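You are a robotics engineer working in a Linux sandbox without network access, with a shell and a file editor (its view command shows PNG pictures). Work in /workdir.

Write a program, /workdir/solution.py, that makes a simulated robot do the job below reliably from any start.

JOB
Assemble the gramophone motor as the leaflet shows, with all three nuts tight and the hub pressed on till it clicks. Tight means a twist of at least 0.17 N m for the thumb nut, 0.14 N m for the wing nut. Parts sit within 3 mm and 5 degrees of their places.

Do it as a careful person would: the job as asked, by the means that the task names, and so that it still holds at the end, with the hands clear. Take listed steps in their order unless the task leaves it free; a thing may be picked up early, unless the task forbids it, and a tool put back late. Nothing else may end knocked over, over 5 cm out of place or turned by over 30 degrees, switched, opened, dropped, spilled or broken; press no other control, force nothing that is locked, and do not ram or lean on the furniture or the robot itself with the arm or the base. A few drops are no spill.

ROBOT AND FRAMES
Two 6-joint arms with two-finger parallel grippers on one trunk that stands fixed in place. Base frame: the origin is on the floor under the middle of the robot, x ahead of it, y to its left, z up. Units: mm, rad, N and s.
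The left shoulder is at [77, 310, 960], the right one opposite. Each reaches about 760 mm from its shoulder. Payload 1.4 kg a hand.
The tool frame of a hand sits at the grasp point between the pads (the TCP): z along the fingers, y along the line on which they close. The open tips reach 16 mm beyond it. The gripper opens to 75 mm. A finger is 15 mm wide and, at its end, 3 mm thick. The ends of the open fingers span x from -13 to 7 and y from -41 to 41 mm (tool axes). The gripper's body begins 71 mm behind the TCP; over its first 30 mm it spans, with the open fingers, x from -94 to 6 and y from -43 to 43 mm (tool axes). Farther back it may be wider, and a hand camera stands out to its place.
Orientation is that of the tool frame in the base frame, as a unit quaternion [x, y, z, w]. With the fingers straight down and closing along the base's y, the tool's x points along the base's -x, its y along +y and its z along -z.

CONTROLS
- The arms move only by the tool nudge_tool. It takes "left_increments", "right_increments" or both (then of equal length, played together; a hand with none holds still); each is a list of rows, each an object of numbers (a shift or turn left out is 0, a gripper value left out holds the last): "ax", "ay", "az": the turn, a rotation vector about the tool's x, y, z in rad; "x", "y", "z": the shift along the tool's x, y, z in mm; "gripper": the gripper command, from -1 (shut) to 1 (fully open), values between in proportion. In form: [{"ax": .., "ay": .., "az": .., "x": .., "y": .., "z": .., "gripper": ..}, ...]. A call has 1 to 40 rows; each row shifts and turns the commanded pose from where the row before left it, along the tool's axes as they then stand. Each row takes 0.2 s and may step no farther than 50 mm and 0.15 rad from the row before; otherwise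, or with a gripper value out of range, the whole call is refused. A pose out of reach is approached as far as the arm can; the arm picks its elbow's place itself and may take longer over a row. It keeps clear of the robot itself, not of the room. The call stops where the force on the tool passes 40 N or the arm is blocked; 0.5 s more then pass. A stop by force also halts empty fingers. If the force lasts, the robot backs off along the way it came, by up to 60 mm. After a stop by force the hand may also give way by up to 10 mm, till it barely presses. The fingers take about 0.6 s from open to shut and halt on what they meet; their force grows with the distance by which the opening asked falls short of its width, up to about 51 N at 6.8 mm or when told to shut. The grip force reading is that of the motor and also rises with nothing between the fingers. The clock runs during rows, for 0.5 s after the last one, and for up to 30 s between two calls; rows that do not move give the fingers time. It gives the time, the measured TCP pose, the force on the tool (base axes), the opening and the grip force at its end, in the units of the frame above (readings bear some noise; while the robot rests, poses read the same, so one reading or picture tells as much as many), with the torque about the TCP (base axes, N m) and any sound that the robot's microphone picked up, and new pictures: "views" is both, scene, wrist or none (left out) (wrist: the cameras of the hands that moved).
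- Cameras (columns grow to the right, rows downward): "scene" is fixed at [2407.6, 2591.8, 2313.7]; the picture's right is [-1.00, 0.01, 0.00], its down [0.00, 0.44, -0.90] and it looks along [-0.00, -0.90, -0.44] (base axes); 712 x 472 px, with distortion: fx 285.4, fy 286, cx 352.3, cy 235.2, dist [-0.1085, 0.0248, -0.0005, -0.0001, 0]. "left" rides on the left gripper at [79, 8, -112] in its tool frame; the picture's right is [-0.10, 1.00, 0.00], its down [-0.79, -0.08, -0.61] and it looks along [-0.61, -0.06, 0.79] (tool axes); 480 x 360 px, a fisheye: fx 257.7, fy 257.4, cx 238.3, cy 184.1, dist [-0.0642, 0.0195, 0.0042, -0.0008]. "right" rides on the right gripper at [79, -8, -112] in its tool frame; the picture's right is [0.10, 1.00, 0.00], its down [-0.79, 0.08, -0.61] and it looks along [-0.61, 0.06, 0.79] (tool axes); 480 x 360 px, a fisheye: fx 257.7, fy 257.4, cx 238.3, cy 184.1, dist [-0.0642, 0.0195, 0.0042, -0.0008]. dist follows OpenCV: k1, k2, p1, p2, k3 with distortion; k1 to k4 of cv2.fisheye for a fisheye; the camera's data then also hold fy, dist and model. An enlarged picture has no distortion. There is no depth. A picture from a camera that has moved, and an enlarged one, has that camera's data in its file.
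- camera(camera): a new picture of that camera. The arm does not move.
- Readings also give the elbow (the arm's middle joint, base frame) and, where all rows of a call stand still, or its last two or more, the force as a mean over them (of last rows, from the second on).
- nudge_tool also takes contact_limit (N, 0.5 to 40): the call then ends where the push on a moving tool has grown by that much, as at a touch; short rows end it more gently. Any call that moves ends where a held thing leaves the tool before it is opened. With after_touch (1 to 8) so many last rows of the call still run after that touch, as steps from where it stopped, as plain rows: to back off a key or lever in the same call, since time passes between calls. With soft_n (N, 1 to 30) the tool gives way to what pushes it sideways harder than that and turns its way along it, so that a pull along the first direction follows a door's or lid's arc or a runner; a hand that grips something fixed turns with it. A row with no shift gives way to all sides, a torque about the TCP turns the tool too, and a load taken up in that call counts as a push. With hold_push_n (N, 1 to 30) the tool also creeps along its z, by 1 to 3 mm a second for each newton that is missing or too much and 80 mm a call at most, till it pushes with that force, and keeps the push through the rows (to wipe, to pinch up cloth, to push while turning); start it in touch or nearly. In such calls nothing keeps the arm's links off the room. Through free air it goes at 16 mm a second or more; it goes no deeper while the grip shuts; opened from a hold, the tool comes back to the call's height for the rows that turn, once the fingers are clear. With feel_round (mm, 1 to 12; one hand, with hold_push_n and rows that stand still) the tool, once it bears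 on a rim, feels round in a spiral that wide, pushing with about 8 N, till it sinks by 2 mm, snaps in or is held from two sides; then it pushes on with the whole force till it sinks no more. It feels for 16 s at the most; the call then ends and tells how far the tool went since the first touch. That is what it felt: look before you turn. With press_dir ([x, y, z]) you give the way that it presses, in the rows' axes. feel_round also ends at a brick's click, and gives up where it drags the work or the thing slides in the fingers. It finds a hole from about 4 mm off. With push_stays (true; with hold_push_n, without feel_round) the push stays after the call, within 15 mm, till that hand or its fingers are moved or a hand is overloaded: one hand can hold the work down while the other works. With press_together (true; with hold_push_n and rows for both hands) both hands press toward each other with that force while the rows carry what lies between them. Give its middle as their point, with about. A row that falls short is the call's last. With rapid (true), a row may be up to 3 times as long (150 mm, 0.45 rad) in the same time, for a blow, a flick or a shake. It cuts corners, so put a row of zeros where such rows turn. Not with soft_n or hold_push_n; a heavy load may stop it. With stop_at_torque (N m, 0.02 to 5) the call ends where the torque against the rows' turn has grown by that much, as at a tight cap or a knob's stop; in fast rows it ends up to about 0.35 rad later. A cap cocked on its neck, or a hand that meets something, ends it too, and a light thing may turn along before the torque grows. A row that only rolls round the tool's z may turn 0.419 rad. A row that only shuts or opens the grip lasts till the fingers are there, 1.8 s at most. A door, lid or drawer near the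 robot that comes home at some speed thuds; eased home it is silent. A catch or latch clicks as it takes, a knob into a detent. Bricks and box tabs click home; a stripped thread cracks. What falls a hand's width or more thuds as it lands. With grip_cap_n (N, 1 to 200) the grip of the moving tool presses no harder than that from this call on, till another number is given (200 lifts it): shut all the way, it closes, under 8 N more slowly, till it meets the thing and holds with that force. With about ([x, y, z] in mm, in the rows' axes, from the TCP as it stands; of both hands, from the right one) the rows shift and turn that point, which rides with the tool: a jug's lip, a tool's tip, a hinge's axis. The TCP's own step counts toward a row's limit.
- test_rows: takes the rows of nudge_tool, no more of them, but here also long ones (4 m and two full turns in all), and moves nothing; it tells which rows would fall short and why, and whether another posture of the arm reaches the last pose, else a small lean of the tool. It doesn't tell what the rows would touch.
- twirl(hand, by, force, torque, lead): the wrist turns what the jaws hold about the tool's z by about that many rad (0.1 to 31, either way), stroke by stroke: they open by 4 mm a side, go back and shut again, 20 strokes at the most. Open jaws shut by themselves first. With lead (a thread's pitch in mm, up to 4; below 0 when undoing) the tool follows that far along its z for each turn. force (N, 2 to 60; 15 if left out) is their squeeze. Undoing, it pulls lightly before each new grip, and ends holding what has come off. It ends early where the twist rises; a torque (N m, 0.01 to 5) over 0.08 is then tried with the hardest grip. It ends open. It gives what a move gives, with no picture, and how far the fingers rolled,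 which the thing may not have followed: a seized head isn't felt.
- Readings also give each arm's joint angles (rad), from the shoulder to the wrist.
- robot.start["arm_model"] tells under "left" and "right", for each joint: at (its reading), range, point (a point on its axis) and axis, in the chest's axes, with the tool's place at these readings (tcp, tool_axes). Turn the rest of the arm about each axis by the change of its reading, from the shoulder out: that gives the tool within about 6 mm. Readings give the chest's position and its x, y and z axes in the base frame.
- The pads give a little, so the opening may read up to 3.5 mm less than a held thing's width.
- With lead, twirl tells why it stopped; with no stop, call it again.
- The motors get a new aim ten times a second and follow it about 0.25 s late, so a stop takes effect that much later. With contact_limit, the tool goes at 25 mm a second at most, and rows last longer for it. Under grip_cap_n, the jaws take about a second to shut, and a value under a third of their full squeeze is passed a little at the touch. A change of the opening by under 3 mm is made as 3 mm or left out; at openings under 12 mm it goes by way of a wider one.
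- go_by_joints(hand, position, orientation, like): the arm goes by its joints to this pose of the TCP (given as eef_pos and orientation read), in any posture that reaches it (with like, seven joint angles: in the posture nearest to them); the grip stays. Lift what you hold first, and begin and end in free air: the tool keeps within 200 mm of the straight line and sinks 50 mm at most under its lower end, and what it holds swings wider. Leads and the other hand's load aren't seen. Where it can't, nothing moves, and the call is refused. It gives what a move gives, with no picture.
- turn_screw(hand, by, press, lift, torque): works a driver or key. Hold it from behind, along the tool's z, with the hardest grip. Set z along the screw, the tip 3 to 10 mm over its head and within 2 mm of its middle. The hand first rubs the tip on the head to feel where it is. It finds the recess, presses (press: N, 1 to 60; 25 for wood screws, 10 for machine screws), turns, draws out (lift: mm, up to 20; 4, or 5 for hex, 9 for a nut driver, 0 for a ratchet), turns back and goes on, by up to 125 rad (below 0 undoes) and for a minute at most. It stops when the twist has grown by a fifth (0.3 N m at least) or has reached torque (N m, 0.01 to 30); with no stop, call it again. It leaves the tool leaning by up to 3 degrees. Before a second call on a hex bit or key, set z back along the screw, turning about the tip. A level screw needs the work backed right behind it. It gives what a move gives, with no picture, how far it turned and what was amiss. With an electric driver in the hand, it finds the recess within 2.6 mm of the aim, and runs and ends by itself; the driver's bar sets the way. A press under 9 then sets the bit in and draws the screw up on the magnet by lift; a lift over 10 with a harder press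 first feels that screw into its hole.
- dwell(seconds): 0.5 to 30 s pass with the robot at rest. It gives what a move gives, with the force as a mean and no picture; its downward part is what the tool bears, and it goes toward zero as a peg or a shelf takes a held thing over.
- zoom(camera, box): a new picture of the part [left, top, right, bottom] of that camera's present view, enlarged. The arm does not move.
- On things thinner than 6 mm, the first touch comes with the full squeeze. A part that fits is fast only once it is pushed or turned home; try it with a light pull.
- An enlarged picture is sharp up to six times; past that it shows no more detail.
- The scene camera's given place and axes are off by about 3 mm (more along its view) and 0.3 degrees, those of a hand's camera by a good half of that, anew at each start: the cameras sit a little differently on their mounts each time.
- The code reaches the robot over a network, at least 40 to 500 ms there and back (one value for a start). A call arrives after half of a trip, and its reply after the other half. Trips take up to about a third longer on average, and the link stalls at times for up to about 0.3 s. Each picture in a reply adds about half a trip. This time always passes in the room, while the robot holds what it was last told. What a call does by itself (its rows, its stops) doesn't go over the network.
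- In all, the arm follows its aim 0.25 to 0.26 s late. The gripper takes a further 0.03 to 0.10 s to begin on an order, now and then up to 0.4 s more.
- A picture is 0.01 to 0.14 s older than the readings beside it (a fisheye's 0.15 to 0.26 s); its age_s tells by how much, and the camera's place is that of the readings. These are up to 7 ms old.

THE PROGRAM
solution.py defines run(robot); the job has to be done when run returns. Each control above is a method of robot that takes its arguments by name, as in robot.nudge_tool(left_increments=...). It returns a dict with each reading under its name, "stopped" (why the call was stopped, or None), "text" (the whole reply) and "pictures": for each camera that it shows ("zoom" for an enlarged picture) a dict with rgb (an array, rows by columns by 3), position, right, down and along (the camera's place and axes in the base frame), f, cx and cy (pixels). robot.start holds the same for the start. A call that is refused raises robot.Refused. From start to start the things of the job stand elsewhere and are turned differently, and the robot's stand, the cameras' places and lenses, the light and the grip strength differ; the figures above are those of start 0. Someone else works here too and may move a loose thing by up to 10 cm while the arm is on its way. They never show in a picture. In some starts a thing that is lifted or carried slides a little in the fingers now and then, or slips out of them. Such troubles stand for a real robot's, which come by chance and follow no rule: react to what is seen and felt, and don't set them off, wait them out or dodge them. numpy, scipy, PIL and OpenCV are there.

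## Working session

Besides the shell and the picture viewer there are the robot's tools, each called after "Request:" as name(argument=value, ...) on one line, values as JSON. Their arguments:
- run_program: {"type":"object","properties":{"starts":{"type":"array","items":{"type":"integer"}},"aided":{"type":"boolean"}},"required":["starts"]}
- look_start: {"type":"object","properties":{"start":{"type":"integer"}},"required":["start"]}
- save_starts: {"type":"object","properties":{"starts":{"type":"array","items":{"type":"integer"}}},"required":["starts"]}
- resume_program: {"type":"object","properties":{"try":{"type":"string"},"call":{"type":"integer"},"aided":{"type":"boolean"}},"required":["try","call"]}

Start 0 reads:
clock: 0.0
left_eef_pos: [270.6, 448.0, 1009.4]
left_orientation: [0.0, 1.0, 0.007, -0.001]
left_ft_force: [0.2, 0.7, 0.5]
left_wrist_torque: [0.02, 0.02, -0.02]
left_finger_gap: 75.0
left_gripper_force: 0.1
left_joint angles: [-0.52, 0.084, 0.0, 1.623, 1.428, 1.585, -0.52]
left_elbow: [97.1, 321.1, 1223.1]
right_eef_pos: [249.8, -476.0, 972.3]
right_orientation: [0.001, 1.0, -0.007, -0.001]
right_ft_force: [0.8, 0.9, 0.2]
right_wrist_torque: [0.0, 0.01, 0.02]
right_finger_gap: 75.0
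right_gripper_force: 0.1
right_joint angles: [-0.637, 0.073, 0.0, 1.78, 1.281, 1.583, -0.637]
right_elbow: [91.1, -323.1, 1223.0]
chest position: [0.0, 0.1, 959.8]
chest axes: [[1.0, -0.0004, 0.0], [0.0004, 1.0, 0.0], [0.0, 0.0, 1.0]]
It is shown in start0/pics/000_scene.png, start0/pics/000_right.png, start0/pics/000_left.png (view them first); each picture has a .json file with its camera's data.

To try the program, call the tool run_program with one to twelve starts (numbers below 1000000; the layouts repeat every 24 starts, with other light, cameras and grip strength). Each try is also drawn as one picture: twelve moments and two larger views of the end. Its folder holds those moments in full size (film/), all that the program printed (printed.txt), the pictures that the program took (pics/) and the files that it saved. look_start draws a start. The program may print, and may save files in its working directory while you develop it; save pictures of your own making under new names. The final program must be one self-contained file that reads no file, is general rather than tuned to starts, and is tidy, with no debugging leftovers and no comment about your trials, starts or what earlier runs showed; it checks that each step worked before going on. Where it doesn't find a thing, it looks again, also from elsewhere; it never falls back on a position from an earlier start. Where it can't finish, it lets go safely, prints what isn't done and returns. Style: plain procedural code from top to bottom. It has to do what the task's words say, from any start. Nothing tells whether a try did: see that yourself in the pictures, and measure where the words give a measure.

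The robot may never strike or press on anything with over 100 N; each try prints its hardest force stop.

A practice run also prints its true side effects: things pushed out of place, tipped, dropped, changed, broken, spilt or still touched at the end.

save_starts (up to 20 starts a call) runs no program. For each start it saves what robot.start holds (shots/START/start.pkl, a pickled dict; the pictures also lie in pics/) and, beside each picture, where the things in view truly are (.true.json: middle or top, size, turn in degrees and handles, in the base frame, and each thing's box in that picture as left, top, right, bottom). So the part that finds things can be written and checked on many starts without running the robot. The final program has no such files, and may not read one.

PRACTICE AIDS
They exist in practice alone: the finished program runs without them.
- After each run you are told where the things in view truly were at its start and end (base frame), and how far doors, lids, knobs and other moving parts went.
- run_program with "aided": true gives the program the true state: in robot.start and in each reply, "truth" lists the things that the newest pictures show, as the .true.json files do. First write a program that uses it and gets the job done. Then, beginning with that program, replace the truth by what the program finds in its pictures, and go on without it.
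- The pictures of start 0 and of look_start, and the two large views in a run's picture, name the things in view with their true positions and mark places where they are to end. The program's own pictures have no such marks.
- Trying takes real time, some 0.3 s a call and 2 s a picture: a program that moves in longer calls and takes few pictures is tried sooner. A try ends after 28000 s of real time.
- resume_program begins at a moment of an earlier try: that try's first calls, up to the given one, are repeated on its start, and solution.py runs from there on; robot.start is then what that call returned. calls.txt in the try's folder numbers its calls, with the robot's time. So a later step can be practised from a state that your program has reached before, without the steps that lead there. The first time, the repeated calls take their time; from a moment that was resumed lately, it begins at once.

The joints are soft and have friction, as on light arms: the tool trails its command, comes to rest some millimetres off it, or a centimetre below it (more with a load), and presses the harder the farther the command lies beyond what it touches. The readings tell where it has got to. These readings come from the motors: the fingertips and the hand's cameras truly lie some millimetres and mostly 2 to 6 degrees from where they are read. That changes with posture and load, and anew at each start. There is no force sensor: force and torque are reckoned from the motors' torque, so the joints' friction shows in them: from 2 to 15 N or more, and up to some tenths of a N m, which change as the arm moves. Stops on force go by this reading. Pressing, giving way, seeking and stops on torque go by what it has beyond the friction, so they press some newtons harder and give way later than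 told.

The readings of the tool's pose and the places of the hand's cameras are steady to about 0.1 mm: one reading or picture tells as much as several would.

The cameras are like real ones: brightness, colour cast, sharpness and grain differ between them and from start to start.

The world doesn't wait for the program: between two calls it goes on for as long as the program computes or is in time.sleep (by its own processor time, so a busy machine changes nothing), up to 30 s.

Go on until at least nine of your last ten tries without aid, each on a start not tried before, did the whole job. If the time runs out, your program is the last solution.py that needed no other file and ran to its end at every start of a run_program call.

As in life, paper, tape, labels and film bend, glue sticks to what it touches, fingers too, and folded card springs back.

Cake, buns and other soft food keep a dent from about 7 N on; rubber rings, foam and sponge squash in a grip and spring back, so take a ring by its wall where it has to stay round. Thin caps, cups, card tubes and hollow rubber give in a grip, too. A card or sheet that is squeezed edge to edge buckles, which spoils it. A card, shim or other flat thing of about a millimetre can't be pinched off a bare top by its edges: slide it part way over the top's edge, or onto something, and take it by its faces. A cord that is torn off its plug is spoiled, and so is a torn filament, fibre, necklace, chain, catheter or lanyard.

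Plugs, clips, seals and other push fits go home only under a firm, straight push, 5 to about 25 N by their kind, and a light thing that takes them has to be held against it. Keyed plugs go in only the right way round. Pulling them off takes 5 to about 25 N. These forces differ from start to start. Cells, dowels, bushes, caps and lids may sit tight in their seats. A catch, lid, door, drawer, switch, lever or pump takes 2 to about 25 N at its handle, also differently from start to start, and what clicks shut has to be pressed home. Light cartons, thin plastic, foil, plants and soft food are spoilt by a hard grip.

```bash
cd /workdir; ls -laR . | head -50; for f in start0/pics/*.json; do echo $f; cat $f; echo; done; nproc; free -g; python3 -V; pip list 2>/dev/null
```

```text
.:
total 16
drwxr-xr-x  4 agent agent 4096 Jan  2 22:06 .
drwxr-xr-x 22 root  root  4096 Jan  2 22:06 ..
drwxr-xr-x  2 agent agent 4096 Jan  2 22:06 pics
drwxr-xr-x  3 agent agent 4096 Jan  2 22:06 start0

./pics:
total 8
drwxr-xr-x 2 agent agent 4096 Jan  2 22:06 .
drwxr-xr-x 4 agent agent 4096 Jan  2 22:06 ..

./start0:
total 12
drwxr-xr-x 3 agent agent 4096 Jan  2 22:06 .
drwxr-xr-x 4 agent agent 4096 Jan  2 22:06 ..
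drwxr-xr-x 2 agent agent 4096 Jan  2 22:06 pics

./start0/pics:
total 1100
drwxr-xr-x 2 agent agent   4096 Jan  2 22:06 .
drwxr-xr-x 3 agent agent   4096 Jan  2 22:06 ..
-rw-r--r-- 1 agent agent    271 Jan  1  1970 000_left.json
-rw-r--r-- 1 agent agent 281797 Jan  1  1970 000_left.png
-rw-r--r-- 1 agent agent    274 Jan  1  1970 000_right.json
-rw-r--r-- 1 agent agent 312395 Jan  1  1970 000_right.png
-rw-r--r-- 1 agent agent    275 Jan  1  1970 000_scene.json
-rw-r--r-- 1 agent agent 506600 Jan  1  1970 000_scene.png
start0/pics/000_left.json
{"position": [191.7, 453.6, 1123.1], "right": [0.0984, 0.995, 0.0152], "down": [0.7878, -0.0873, 0.6097], "along": [0.608, -0.048, -0.7925], "f": 257.7, "cx": 238.3, "cy": 184.1, "fy": 257.4, "dist": [-0.0642, 0.0195, 0.0042, -0.0008], "model": "fisheye", "age_s": 0.247}
start0/pics/000_right.json
{"position": [171.6, -480.7, 1083.6], "right": [-0.0956, 0.9954, -0.013], "down": [0.7891, 0.0837, 0.6085], "along": [0.6068, 0.0479, -0.7934], "f": 257.7, "cx": 238.3, "cy": 184.1, "fy": 257.4, "dist": [-0.0642, 0.0195, 0.0042, -0.0008], "model": "fisheye", "age_s": 0.211}
start0/pics/000_scene.json
{"position": [2407.6, 2591.8, 2313.7], "right": [-1.0, 0.0054, 0.0], "down": [0.0024, 0.4408, -0.8976], "along": [-0.0048, -0.8976, -0.4408], "f": 285.4, "cx": 352.3, "cy": 235.2, "fy": 286.0, "dist": [-0.1085, 0.0248, -0.0005, -0.0001, 0], "model": "radial", "age_s": 0.047}
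2
               total        used        free      shared  buff/cache   available
Mem:               3           0           3           0           0           3
Swap:              0           0           0
Python 3.13.15
```

View /workdir/start0/pics/000_scene.png

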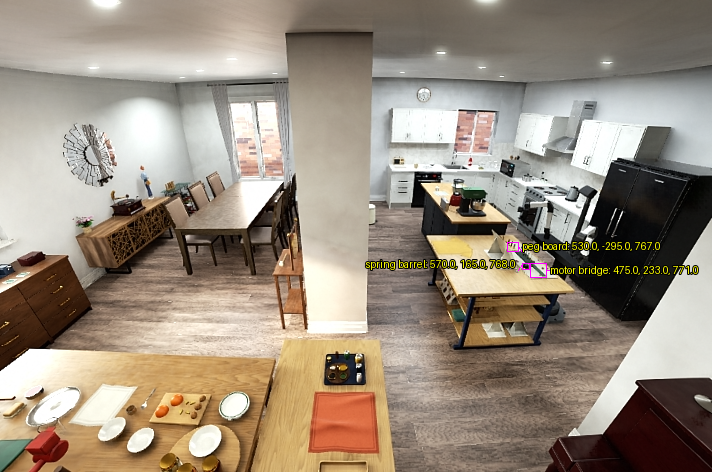

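View /workdir/start0/pics/000_right.png

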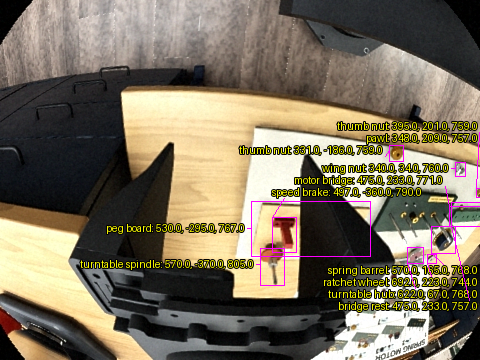

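View /workdir/start0/pics/000_left.png

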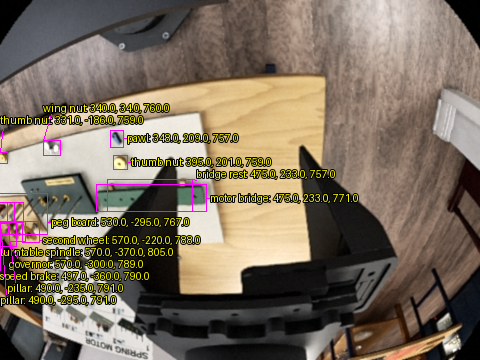

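Request:
save_starts(starts=[0,1,2,3,4,5,6,7,8,9,10,11,12,13,14,15,16,17,18,19])

```text
shots/0: start.pkl, pics/000_scene.true.json, pics/000_right.true.json, pics/000_left.true.json
shots/1: start.pkl, pics/000_scene.true.json, pics/000_right.true.json, pics/000_left.true.json
shots/2: start.pkl, pics/000_scene.true.json, pics/000_right.true.json, pics/000_left.true.json
shots/3: start.pkl, pics/000_scene.true.json, pics/000_right.true.json, pics/000_left.true.json
shots/4: start.pkl, pics/000_scene.true.json, pics/000_right.true.json, pics/000_left.true.json
shots/5: start.pkl, pics/000_scene.true.json, pics/000_right.true.json, pics/000_left.true.json
shots/6: start.pkl, pics/000_scene.true.json, pics/000_right.true.json, pics/000_left.true.json
shots/7: start.pkl, pics/000_scene.true.json, pics/000_right.true.json, pics/000_left.true.json
shots/8: start.pkl, pics/000_scene.true.json, pics/000_right.true.json, pics/000_left.true.json
shots/9: start.pkl, pics/000_scene.true.json, pics/000_right.true.json, pics/000_left.true.json
shots/10: start.pkl, pics/000_scene.true.json, pics/000_right.true.json, pics/000_left.true.json
shots/11: start.pkl, pics/000_scene.true.json, pics/000_right.true.json, pics/000_left.true.json
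shots/12: start.pkl, pics/000_scene.true.json, pics/000_right.true.json, pics/000_left.true.json
shots/13: start.pkl, pics/000_scene.true.json, pics/000_right.true.json, pics/000_left.true.json
shots/14: start.pkl, pics/000_scene.true.json, pics/000_right.true.json, pics/000_left.true.json
shots/15: start.pkl, pics/000_scene.true.json, pics/000_right.true.json, pics/000_left.true.json
shots/16: start.pkl, pics/000_scene.true.json, pics/000_right.true.json, pics/000_left.true.json
shots/17: start.pkl, pics/000_scene.true.json, pics/000_right.true.json, pics/000_left.true.json
shots/18: start.pkl, pics/000_scene.true.json, pics/000_right.true.json, pics/000_left.true.json
shots/19: start.pkl, pics/000_scene.true.json, pics/000_right.true.json, pics/000_left.true.json
```

Request:
look_start(start=1)

```text
clock: 0.0
left_eef_pos: [275.6, 441.7, 991.4]
left_orientation: [-0.002, 1.0, 0.006, 0.001]
left_ft_force: [0.2, 0.5, 0.3]
left_wrist_torque: [-0.04, 0.03, 0.01]
left_finger_gap: 75.0
left_gripper_force: 0.0
left_joint angles: [-0.496, 0.082, 0.0, 1.693, 1.358, 1.58, -0.492]
left_elbow: [97.0, 320.1, 1223.1]
right_eef_pos: [246.5, -481.3, 1028.9]
right_orientation: [0.001, 1.0, -0.006, 0.002]
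right_ft_force: [-1.2, 0.2, 0.2]
right_wrist_torque: [-0.04, 0.03, -0.02]
right_finger_gap: 75.0
right_gripper_force: 0.1
right_joint angles: [-0.661, 0.086, 0.0, 1.539, 1.504, 1.578, -0.661]
right_elbow: [93.9, -326.0, 1223.0]
chest position: [0.1, -0.0, 960.0]
chest axes: [[1.0, -0.0004, 0.0], [0.0004, 1.0, 0.0], [0.0, 0.0, 1.0]]
head pan, tilt: [0.072, 0.998]
pictures: runs/002_start1/pics/000_scene.png, runs/002_start1/pics/000_right.png, runs/002_start1/pics/000_left.png
```

```bash
cd /workdir; ls -R shots/0 runs; for f in shots/0/pics/*.true.json; do echo $f; cat $f; echo; done; python3 -c "
import pickle
d=pickle.load(open('shots/0/start.pkl','rb'))
for k,v in d.items():
    if k=='pictures':
        for c,p in v.items(): print(c,{kk:(vv if kk!='rgb' else vv.shape) for kk,vv in p.items()})
    else: print(k,v)
"; python3 -c "import cv2,scipy,numpy;print(cv2.__version__,scipy.__version__,numpy.__version__)"; python3 -c "import matplotlib"
```

```text
runs:
002_start1

runs/002_start1:
pics

runs/002_start1/pics:
000_left.json
000_left.png
000_right.json
000_right.png
000_scene.json
000_scene.png

shots/0:
pics
start.pkl

shots/0/pics:
000_left.json
000_left.png
000_left.true.json
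000_right.json
000_right.png
000_right.true.json
000_scene.json
000_scene.png
000_scene.true.json
shots/0/pics/000_left.true.json
{"time_s": 0.0, "things": [{"name": "spring barrel", "centre": [570.0, 165.0, 768.0], "size": [70.0, 70.0, 32.0], "yaw": -90.0, "tilt": 0, "foot_top_z": [752.0, 784.0]}, {"name": "second wheel", "centre": [570.0, -220.0, 788.0], "size": [54.0, 54.0, 56.0], "yaw": -90.0, "tilt": 0, "foot_top_z": [760.0, 816.0], "box": [22, 221, 39, 242]}, {"name": "turntable spindle", "centre": [570.0, -370.0, 805.0], "size": [42.0, 42.0, 90.0], "yaw": -90.0, "tilt": 0, "foot_top_z": [760.0, 850.0], "box": [-3, 221, 16, 246]}, {"name": "governor", "centre": [570.0, -300.0, 789.0], "size": [32.0, 32.0, 58.0], "yaw": -90.0, "tilt": 0, "foot_top_z": [760.0, 818.0], "box": [9, 221, 25, 241]}, {"name": "speed brake", "centre": [497.0, -360.0, 790.0], "size": [38.0, 23.0, 61.0], "yaw": -90.0, "tilt": 0, "foot_top_z": [760.0, 821.0], "box": [-9, 202, 7, 223]}, {"name": "pillar", "centre": [490.0, -235.0, 791.0], "size": [16.0, 16.0, 62.0], "yaw": -90.0, "tilt": 0, "foot_top_z": [760.0, 822.0], "box": [7, 202, 23, 222]}, {"name": "pillar", "centre": [490.0, -295.0, 791.0], "size": [16.0, 16.0, 62.0], "yaw": -90.0, "tilt": 0, "foot_top_z": [760.0, 822.0], "box": [-2, 202, 14, 222]}, {"name": "motor bridge", "centre": [475.0, 233.0, 771.0], "size": [232.0, 40.0, 19.0], "yaw": -90.0, "tilt": 0, "foot_top_z": [762.0, 781.0], "box": [96, 184, 206, 211]}, {"name": "pawl", "centre": [348.0, 209.0, 757.0], "size": [12.0, 26.0, 10.0], "yaw": 122.0, "tilt": 0, "foot_top_z": [752.0, 762.0], "box": [110, 130, 123, 147]}, {"name": "ratchet wheel", "centre": [692.0, 223.0, 744.0], "size": [37.0, 37.0, 8.0], "yaw": -110.0, "tilt": 0, "foot_top_z": [740.0, 748.0]}, {"name": "thumb nut",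 "centre": [395.0, 201.0, 759.0], "size": [24.0, 24.0, 14.0], "yaw": 89.0, "tilt": 0, "foot_top_z": [752.0, 766.0], "box": [113, 155, 127, 169]}, {"name": "thumb nut", "centre": [331.0, -186.0, 759.0], "size": [24.0, 24.0, 14.0], "yaw": 10.0, "tilt": 0, "foot_top_z": [752.0, 766.0], "box": [-1, 152, 7, 163]}, {"name": "wing nut", "centre": [340.0, 34.0, 760.0], "size": [42.0, 16.0, 22.0], "yaw": -109.0, "tilt": 90, "foot_top_z": [752.0, 768.0], "box": [43, 140, 60, 155]}, {"name": "turntable hub", "centre": [622.0, 67.0, 768.0], "size": [48.0, 48.0, 32.0], "yaw": 104.0, "tilt": 0, "foot_top_z": [752.0, 784.0]}, {"name": "bridge rest", "centre": [475.0, 233.0, 757.0], "size": [170.0, 60.0, 10.0], "yaw": -90.0, "tilt": 0, "foot_top_z": [752.0, 762.0], "box": [107, 179, 192, 211]}, {"name": "peg board", "centre": [530.0, -295.0, 767.0], "size": [220.0, 140.0, 30.0], "yaw": -90.0, "tilt": 0, "foot_top_z": [752.0, 782.0], "box": [-7, 193, 47, 234]}]}
shots/0/pics/000_right.true.json
{"time_s": 0.0, "things": [{"name": "spring barrel", "centre": [570.0, 165.0, 768.0], "size": [70.0, 70.0, 32.0], "yaw": -90.0, "tilt": 0, "foot_top_z": [752.0, 784.0], "box": [431, 226, 455, 253]}, {"name": "second wheel", "centre": [570.0, -220.0, 788.0], "size": [54.0, 54.0, 56.0], "yaw": -90.0, "tilt": 0, "foot_top_z": [760.0, 816.0]}, {"name": "turntable spindle", "centre": [570.0, -370.0, 805.0], "size": [42.0, 42.0, 90.0], "yaw": -90.0, "tilt": 0, "foot_top_z": [760.0, 850.0], "box": [260, 248, 284, 285]}, {"name": "governor", "centre": [570.0, -300.0, 789.0], "size": [32.0, 32.0, 58.0], "yaw": -90.0, "tilt": 0, "foot_top_z": [760.0, 818.0]}, {"name": "speed brake", "centre": [497.0, -360.0, 790.0], "size": [38.0, 23.0, 61.0], "yaw": -90.0, "tilt": 0, "foot_top_z": [760.0, 821.0], "box": [272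, 217, 296, 252]}, {"name": "pillar", "centre": [490.0, -235.0, 791.0], "size": [16.0, 16.0, 62.0], "yaw": -90.0, "tilt": 0, "foot_top_z": [760.0, 822.0]}, {"name": "pillar", "centre": [490.0, -295.0, 791.0], "size": [16.0, 16.0, 62.0], "yaw": -90.0, "tilt": 0, "foot_top_z": [760.0, 822.0]}, {"name": "motor bridge", "centre": [475.0, 233.0, 771.0], "size": [232.0, 40.0, 19.0], "yaw": -90.0, "tilt": 0, "foot_top_z": [762.0, 781.0], "box": [449, 206, 491, 226]}, {"name": "pawl", "centre": [348.0, 209.0, 757.0], "size": [12.0, 26.0, 10.0], "yaw": 122.0, "tilt": 0, "foot_top_z": [752.0, 762.0], "box": [485, 172, 491, 183]}, {"name": "ratchet wheel", "centre": [692.0, 223.0, 744.0], "size": [37.0, 37.0, 8.0], "yaw": -110.0, "tilt": 0, "foot_top_z": [740.0, 748.0], "box": [427, 254, 436, 263]}, {"name": "thumb nut", "centre": [395.0, 201.0, 759.0], "size": [24.0, 24.0, 14.0], "yaw": 89.0, "tilt": 0, "foot_top_z": [752.0, 766.0], "box": [476, 188, 483, 197]}, {"name": "thumb nut", "centre": [331.0, -186.0, 759.0], "size": [24.0, 24.0, 14.0], "yaw": 10.0, "tilt": 0, "foot_top_z": [752.0, 766.0], "box": [389, 145, 403, 161]}, {"name": "wing nut", "centre": [340.0, 34.0, 760.0], "size": [42.0, 16.0, 22.0], "yaw": -109.0, "tilt": 90, "foot_top_z": [752.0, 768.0], "box": [455, 162, 465, 176]}, {"name": "turntable hub", "centre": [622.0, 67.0, 768.0], "size": [48.0, 48.0, 32.0], "yaw": 104.0, "tilt": 0, "foot_top_z": [752.0, 784.0], "box": [407, 247, 423, 263]}, {"name": "bridge rest", "centre": [475.0, 233.0, 757.0], "size": [170.0, 60.0, 10.0], "yaw": -90.0, "tilt": 0, "foot_top_z": [752.0, 762.0], "box": [451, 202, 487, 226]}, {"name": "peg board", "centre": [530.0, -295.0, 767.0], "size": [220.0, 140.0, 30.0], "yaw": -90.0, "tilt": 0, "foot_top_z": [752.0, 782.0], "box": [251, 201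, 370, 256]}]}
shots/0/pics/000_scene.true.json
{"time_s": 0.0, "things": [{"name": "spring barrel", "centre": [570.0, 165.0, 768.0], "size": [70.0, 70.0, 32.0], "yaw": -90.0, "tilt": 0, "foot_top_z": [752.0, 784.0], "box": [522, 263, 529, 269]}, {"name": "second wheel", "centre": [570.0, -220.0, 788.0], "size": [54.0, 54.0, 56.0], "yaw": -90.0, "tilt": 0, "foot_top_z": [760.0, 816.0]}, {"name": "turntable spindle", "centre": [570.0, -370.0, 805.0], "size": [42.0, 42.0, 90.0], "yaw": -90.0, "tilt": 0, "foot_top_z": [760.0, 850.0]}, {"name": "governor", "centre": [570.0, -300.0, 789.0], "size": [32.0, 32.0, 58.0], "yaw": -90.0, "tilt": 0, "foot_top_z": [760.0, 818.0]}, {"name": "speed brake", "centre": [497.0, -360.0, 790.0], "size": [38.0, 23.0, 61.0], "yaw": -90.0, "tilt": 0, "foot_top_z": [760.0, 821.0]}, {"name": "pillar", "centre": [490.0, -235.0, 791.0], "size": [16.0, 16.0, 62.0], "yaw": -90.0, "tilt": 0, "foot_top_z": [760.0, 822.0]}, {"name": "pillar", "centre": [490.0, -295.0, 791.0], "size": [16.0, 16.0, 62.0], "yaw": -90.0, "tilt": 0, "foot_top_z": [760.0, 822.0]}, {"name": "motor bridge", "centre": [475.0, 233.0, 771.0], "size": [232.0, 40.0, 19.0], "yaw": -90.0, "tilt": 0, "foot_top_z": [762.0, 781.0], "box": [530, 263, 546, 277]}, {"name": "pawl", "centre": [348.0, 209.0, 757.0], "size": [12.0, 26.0, 10.0], "yaw": 122.0, "tilt": 0, "foot_top_z": [752.0, 762.0]}, {"name": "ratchet wheel", "centre": [692.0, 223.0, 744.0], "size": [37.0, 37.0, 8.0], "yaw": -110.0, "tilt": 0, "foot_top_z": [740.0, 748.0]}, {"name": "thumb nut", "centre": [395.0, 201.0, 759.0], "size": [24.0, 24.0, 14.0], "yaw": 89.0, "tilt": 0, "foot_top_z": [752.0, 766.0]}, {"name": "thumb nut", "centre": [331.0, -186.0, 759.0], "size": [24.0, 24.0, 14.0], "yaw": 10.0, "tilt": 0, "foot_top_z":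 [752.0, 766.0]}, {"name": "wing nut", "centre": [340.0, 34.0, 760.0], "size": [42.0, 16.0, 22.0], "yaw": -109.0, "tilt": 90, "foot_top_z": [752.0, 768.0]}, {"name": "turntable hub", "centre": [622.0, 67.0, 768.0], "size": [48.0, 48.0, 32.0], "yaw": 104.0, "tilt": 0, "foot_top_z": [752.0, 784.0]}, {"name": "bridge rest", "centre": [475.0, 233.0, 757.0], "size": [170.0, 60.0, 10.0], "yaw": -90.0, "tilt": 0, "foot_top_z": [752.0, 762.0]}, {"name": "peg board", "centre": [530.0, -295.0, 767.0], "size": [220.0, 140.0, 30.0], "yaw": -90.0, "tilt": 0, "foot_top_z": [752.0, 782.0], "box": [507, 242, 518, 251]}]}
stopped None
text clock: 0.0
left_eef_pos: [270.6, 448.0, 1009.4]
left_orientation: [0.0, 1.0, 0.007, -0.001]
left_ft_force: [0.2, 0.7, 0.5]
left_wrist_torque: [0.02, 0.02, -0.02]
left_finger_gap: 75.0
left_gripper_force: 0.1
left_joint angles: [-0.52, 0.084, 0.0, 1.623, 1.428, 1.585, -0.52]
left_elbow: [97.1, 321.1, 1223.1]
right_eef_pos: [249.8, -476.0, 972.3]
right_orientation: [0.001, 1.0, -0.007, -0.001]
right_ft_force: [0.8, 0.9, 0.2]
right_wrist_torque: [0.0, 0.01, 0.02]
right_finger_gap: 75.0
right_gripper_force: 0.1
right_joint angles: [-0.637, 0.073, 0.0, 1.78, 1.281, 1.583, -0.637]
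right_elbow: [91.1, -323.1, 1223.0]
chest position: [0.0, 0.1, 959.8]
chest axes: [[1.0, -0.0004, 0.0], [0.0004, 1.0, 0.0], [0.0, 0.0, 1.0]]
clock 0.0
left_eef_pos [270.6, 448.0, 1009.4]
left_orientation [0.0, 1.0, 0.007, -0.001]
left_ft_force [0.2, 0.7, 0.5]
left_wrist_torque [0.02, 0.02, -0.02]
left_finger_gap 75.0
left_gripper_force 0.1
left_joint angles [-0.52, 0.084, 0.0, 1.623, 1.428, 1.585, -0.52]
left_elbow [97.1, 321.1, 1223.1]
right_eef_pos [249.8, -476.0, 972.3]
right_orientation [0.001, 1.0, -0.007, -0.001]
right_ft_force [0.8, 0.9, 0.2]
right_wrist_torque [0.0, 0.01, 0.02]
right_finger_gap 75.0
right_gripper_force 0.1
right_joint angles [-0.637, 0.073, 0.0, 1.78, 1.281, 1.583, -0.637]
right_elbow [91.1, -323.1, 1223.0]
chest position [0.0, 0.1, 959.8]
chest axes [[1.0, -0.0004, 0.0], [0.0004, 1.0, 0.0], [0.0, 0.0, 1.0]]
scene {'position': array([2407.6, 2591.8, 2313.7]), 'right': array([-1.    ,  0.0054,  0.    ]), 'down': array([ 0.0024,  0.4408, -0.8976]), 'along': array([-0.0048, -0.8976, -0.4408]), 'f': 285.4, 'cx': 352.3, 'cy': 235.2, 'fy': 286.0, 'dist': array([-1.085e-01,  2.480e-02, -5.000e-04, -1.000e-04,  0.000e+00]), 'model': 'radial', 'age_s': 0.047, 'rgb': (472, 712, 3)}
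right {'position': array([ 171.6, -480.7, 1083.6]), 'right': array([-0.0956,  0.9954, -0.013 ]), 'down': array([0.7891, 0.0837, 0.6085]), 'along': array([ 0.6068,  0.0479, -0.7934]), 'f': 257.7, 'cx': 238.3, 'cy': 184.1, 'fy': 257.4, 'dist': array([-0.0642,  0.0195,  0.0042, -0.0008]), 'model': 'fisheye', 'age_s': 0.211, 'rgb': (360, 480, 3)}
left {'position': array([ 191.7,  453.6, 1123.1]), 'right': array([0.0984, 0.995 , 0.0152]), 'down': array([ 0.7878, -0.0873,  0.6097]), 'along': array([ 0.608 , -0.048 , -0.7925]), 'f': 257.7, 'cx': 238.3, 'cy': 184.1, 'fy': 257.4, 'dist': array([-0.0642,  0.0195,  0.0042, -0.0008]), 'model': 'fisheye', 'age_s': 0.247, 'rgb': (360, 480, 3)}
arm_model {'left': {'at': [-0.51993, 0.08308, 0.0, 1.62333, 1.42855, 1.58406, -0.51976], 'range': [[-2.58309, 3.01942], [-1.53589, 2.05949], [0.0, 0.0], [0.03491, 3.05433], [-1.53589, 1.53589], [0.03491, 3.10669], [-2.05949, 2.05949]], 'point': [[60.0, 300.0, -40.9], [77.4, 309.9, 0.0], [77.4, 309.9, 0.0], [96.4, 320.8, 263.1], [314.1, 445.4, 289.4], [348.8, 465.3, 215.6], [314.5, 446.2, 180.1]], 'axis': [[0.0, 0.0, -1.0], [-0.4968, 0.8679, 0.0], [0.0, 0.0, 0.0], [-0.4968, 0.8679, 0.0], [-0.4968, 0.8679, 0.0], [0.8679, 0.4967, 0.0065], [0.0009, -0.0147, 0.9999]], 'slides': [False, False, False, False, False, False, False], 'tcp': [270.4, 448.1, 49.1], 'tool_axes': [[-1.0, -0.0002, 0.0009], [-0.0002, 0.9999, 0.0147], [-0.0009, 0.0147, -0.9999]]}, 'right': {'at': [-0.63757, 0.07278, 0.0, 1.78093, 1.28142, 1.58371, -0.6367], 'range': [[-2.58309, 3.01942], [-1.53589, 2.05949], [0.0, 0.0], [0.03491, 3.05433], [-1.53589, 1.53589], [0.03491, 3.10669], [-2.05949, 2.05949]], 'point': [[60.0, -300.0, -40.9], [76.1, -311.9, 0.0], [76.1, -311.9, 0.0], [91.5, -323.3, 263.3], [294.0, -473.3, 252.5], [326.1, -497.1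, 178.8], [294.3, -474.1, 143.2]], 'axis': [[0.0, 0.0, 1.0], [0.5952, 0.8036, 0.0], [0.0, 0.0, 0.0], [0.5952, 0.8036, 0.0], [0.5952, 0.8036, 0.0], [-0.8036, 0.5952, -0.0065], [-0.0025, -0.0142, -0.9999]], 'slides': [False, False, False, False, False, False, False], 'tcp': [250.0, -475.9, 12.4], 'tool_axes': [[-1.0, 0.0008, 0.0024], [0.0008, 0.9999, -0.0142], [-0.0025, -0.0142, -0.9999]]}}
4.12.0 1.16.1 2.3.5Traceback (most recent call last):
  File "<string>", line 1, in <module>
    import matplotlib
ModuleNotFoundError: No module named 'matplotlib'
```

View /workdir/runs/002_start1/pics/000_scene.png

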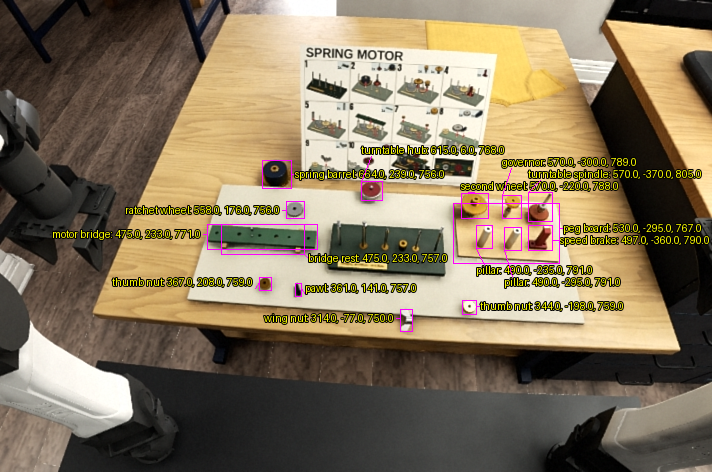

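Request:
save_starts(starts=[20,21,22,23,24,25,26,27,28,29,30,31,32,33,34,35,36,37,38,39])

```text
shots/20: start.pkl, pics/000_scene.true.json, pics/000_right.true.json, pics/000_left.true.json
shots/21: start.pkl, pics/000_scene.true.json, pics/000_right.true.json, pics/000_left.true.json
shots/22: start.pkl, pics/000_scene.true.json, pics/000_right.true.json, pics/000_left.true.json
shots/23: start.pkl, pics/000_scene.true.json, pics/000_right.true.json, pics/000_left.true.json
shots/24: start.pkl, pics/000_scene.true.json, pics/000_right.true.json, pics/000_left.true.json
shots/25: start.pkl, pics/000_scene.true.json, pics/000_right.true.json, pics/000_left.true.json
shots/26: start.pkl, pics/000_scene.true.json, pics/000_right.true.json, pics/000_left.true.json
shots/27: start.pkl, pics/000_scene.true.json, pics/000_right.true.json, pics/000_left.true.json
shots/28: start.pkl, pics/000_scene.true.json, pics/000_right.true.json, pics/000_left.true.json
shots/29: start.pkl, pics/000_scene.true.json, pics/000_right.true.json, pics/000_left.true.json
shots/30: start.pkl, pics/000_scene.true.json, pics/000_right.true.json, pics/000_left.true.json
shots/31: start.pkl, pics/000_scene.true.json, pics/000_right.true.json, pics/000_left.true.json
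shots/32: start.pkl, pics/000_scene.true.json, pics/000_right.true.json, pics/000_left.true.json
shots/33: start.pkl, pics/000_scene.true.json, pics/000_right.true.json, pics/000_left.true.json
shots/34: start.pkl, pics/000_scene.true.json, pics/000_right.true.json, pics/000_left.true.json
shots/35: start.pkl, pics/000_scene.true.json, pics/000_right.true.json, pics/000_left.true.json
shots/36: start.pkl, pics/000_scene.true.json, pics/000_right.true.json, pics/000_left.true.json
shots/37: start.pkl, pics/000_scene.true.json, pics/000_right.true.json, pics/000_left.true.json
shots/38: start.pkl, pics/000_scene.true.json, pics/000_right.true.json, pics/000_left.true.json
shots/39: start.pkl, pics/000_scene.true.json, pics/000_right.true.json, pics/000_left.true.json
```

```bash
cd /workdir; mkdir -p tmp; cat > tmp/sheet.py <<'E'
import pickle,numpy as np,cv2
for b in range(2):
    ims=[]
    for s in range(b*12,b*12+12):
        try: d=pickle.load(open(f'shots/{s}/start.pkl','rb'))
        except Exception as e: ims.append(np.zeros((330,500,3),np.uint8)); continue
        p=d['pictures']['scene']
        print(s,p['position'],p['along'],p['f'],p['rgb'].shape,p['model'],d.get('head pan, tilt'),d['chest position'], [ (c,d['pictures'][c]['f'],d['pictures'][c]['rgb'].shape,d['pictures'][c].get('model')) for c in ('left','right')])
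        im=cv2.resize(p['rgb'][:,:,::-1],(500,330),interpolation=cv2.INTER_AREA)
        cv2.putText(im,str(s),(5,25),0,1,(0,0,255),2)
        ims.append(im)
    cv2.imwrite(f'tmp/sheet{b}.png',np.vstack([np.hstack(ims[i*3:i*3+3]) for i in range(4)]))
E
python3 tmp/sheet.py
```

```text
0 [2407.6 2591.8 2313.7] [-0.0048 -0.8976 -0.4408] 285.4 (472, 712, 3) radial None [0.0, 0.1, 959.8] [('left', 257.7, (360, 480, 3), 'fisheye'), ('right', 257.7, (360, 480, 3), 'fisheye')]
1 [  23.6    5.  1492.9] [ 0.5409  0.0385 -0.8402] 401.0 (472, 712, 3) radial [0.072, 0.998] [0.1, -0.0, 960.0] [('left', 257.7, (360, 480, 3), 'fisheye'), ('right', 257.7, (360, 480, 3), 'fisheye')]
2 [2931.1 2924.5 2299.7] [-0.0466 -0.9251 -0.3768] 331.1 (472, 712, 3) radial None [-0.1, 0.0, 960.0] [('left', 257.7, (360, 480, 3), 'fisheye'), ('right', 257.7, (360, 480, 3), 'fisheye')]
3 [  21.7   -8.3 1491.1] [ 0.5162 -0.0635 -0.8541] 389.1 (472, 712, 3) radial [-0.122, 1.025] [0.1, -0.1, 959.7] [('left', 257.7, (360, 480, 3), 'fisheye'), ('right', 257.7, (360, 480, 3), 'fisheye')]
4 [2503.7 2542.2 2018.1] [-0.0399 -0.9329 -0.3579] 271.5 (472, 712, 3) radial None [0.0, 0.1, 960.0] [('left', 257.7, (360, 480, 3), 'fisheye'), ('right', 257.7, (360, 480, 3), 'fisheye')]
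5 [  15.4  -19.5 1487.4] [ 0.4487 -0.143  -0.8822] 388.8 (472, 712, 3) radial [-0.307, 1.08] [0.0, -0.1, 960.1] [('left', 257.7, (360, 480, 3), 'fisheye'), ('right', 257.7, (360, 480, 3), 'fisheye')]
6 [2721.9 3406.9 2318.8] [ 0.0023 -0.9374 -0.3483] 375.0 (472, 712, 3) radial None [0.1, -0.1, 959.8] [('left', 257.7, (360, 480, 3), 'fisheye'), ('right', 257.7, (360, 480, 3), 'fisheye')]
7 [  21.2   -5.9 1490.4] [ 0.5088 -0.0453 -0.8597] 333.8 (472, 712, 3) radial [-0.089, 1.035] [0.1, 0.1, 959.7] [('left', 257.7, (360, 480, 3), 'fisheye'), ('right', 257.7, (360, 480, 3), 'fisheye')]
8 [  21.4  -10.6 1491.1] [ 0.5139 -0.0808 -0.854 ] 364.0 (472, 712, 3) radial [-0.155, 1.025] [-0.1, 0.0, 960.1] [('left', 257.7, (360, 480, 3), 'fisheye'), ('right', 257.7, (360, 480, 3), 'fisheye')]
9 [2311.  3013.8 1806.4] [ 0.0368 -0.9639 -0.2639] 327.7 (472, 712, 3) radial None [-0.1, -0.2, 959.7] [('left', 257.7, (360, 480, 3), 'fisheye'), ('right', 257.7, (360, 480, 3), 'fisheye')]
10 [ 2.0700e+01 -9.0000e-01  1.4897e+03] [ 0.5015 -0.0066 -0.8651] 345.6 (472, 712, 3) radial [-0.012, 1.045] [-0.2, 0.1, 960.0] [('left', 257.7, (360, 480, 3), 'fisheye'), ('right', 257.7, (360, 480, 3), 'fisheye')]
11 [2611.4 2605.7 2231.6] [-0.0583 -0.905  -0.4215] 266.2 (472, 712, 3) radial None [0.1, -0.1, 960.2] [('left', 257.7, (360, 480, 3), 'fisheye'), ('right', 257.7, (360, 480, 3), 'fisheye')]
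12 [2737.9 3432.7 2346.2] [ 0.0017 -0.9394 -0.3428] 382.4 (472, 712, 3) radial None [0.0, -0.0, 959.9] [('left', 257.7, (360, 480, 3), 'fisheye'), ('right', 257.7, (360, 480, 3), 'fisheye')]
13 [2516.  3530.  2025.8] [ 0.0357 -0.9612 -0.2734] 385.4 (472, 712, 3) radial None [-0.1, 0.0, 960.1] [('left', 257.7, (360, 480, 3), 'fisheye'), ('right', 257.7, (360, 480, 3), 'fisheye')]
14 [2375.7 2718.6 2106. ] [-0.0961 -0.9218 -0.3754] 234.0 (472, 712, 3) radial None [0.2, 0.0, 960.0] [('left', 257.7, (360, 480, 3), 'fisheye'), ('right', 257.7, (360, 480, 3), 'fisheye')]
15 [  22.5   -6.4 1491.7] [ 0.5257 -0.0496 -0.8492] 359.4 (472, 712, 3) radial [-0.094, 1.014] [-0.2, -0.1, 960.2] [('left', 257.7, (360, 480, 3), 'fisheye'), ('right', 257.7, (360, 480, 3), 'fisheye')]
16 [2117.6 2522.5 2214.7] [ 0.0133 -0.8911 -0.4535] 261.5 (472, 712, 3) radial None [0.2, -0.2, 960.0] [('left', 257.7, (360, 480, 3), 'fisheye'), ('right', 257.7, (360, 480, 3), 'fisheye')]
17 [  21.2   -4.4 1490.3] [ 0.5077 -0.033  -0.8609] 330.3 (472, 712, 3) radial [-0.065, 1.037] [0.1, 0.1, 960.1] [('left', 257.7, (360, 480, 3), 'fisheye'), ('right', 257.7, (360, 480, 3), 'fisheye')]
18 [2312.1 3091.9 1806.7] [ 0.0436 -0.9628 -0.2666] 330.6 (472, 712, 3) radial None [-0.2, -0.2, 960.1] [('left', 257.7, (360, 480, 3), 'fisheye'), ('right', 257.7, (360, 480, 3), 'fisheye')]
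19 [  21.7   -8.8 1491.3] [ 0.5181 -0.0673 -0.8527] 361.0 (472, 712, 3) radial [-0.129, 1.021] [0.2, 0.1, 960.0] [('left', 257.7, (360, 480, 3), 'fisheye'), ('right', 257.7, (360, 480, 3), 'fisheye')]
20 [2689.2 3453.2 2157.4] [ 0.0155 -0.9531 -0.3023] 387.1 (472, 712, 3) radial None [-0.0, -0.1, 960.0] [('left', 257.7, (360, 480, 3), 'fisheye'), ('right', 257.7, (360, 480, 3), 'fisheye')]
21 [  21.9   -7.  1491.2] [ 0.5183 -0.0537 -0.8535] 354.6 (472, 712, 3) radial [-0.103, 1.023] [0.1, -0.2, 960.1] [('left', 257.7, (360, 480, 3), 'fisheye'), ('right', 257.7, (360, 480, 3), 'fisheye')]
22 [  26.6    9.2 1496.9] [ 0.5836  0.0738 -0.8087] 361.0 (472, 712, 3) radial [0.126, 0.942] [-0.0, -0.1, 959.8] [('left', 257.7, (360, 480, 3), 'fisheye'), ('right', 257.7, (360, 480, 3), 'fisheye')]
23 [2073.  2502.  2018.2] [ 0.044  -0.9208 -0.3875] 278.8 (472, 712, 3) radial None [-0.1, 0.0, 960.1] [('left', 257.7, (360, 480, 3), 'fisheye'), ('right', 257.7, (360, 480, 3), 'fisheye')]
```

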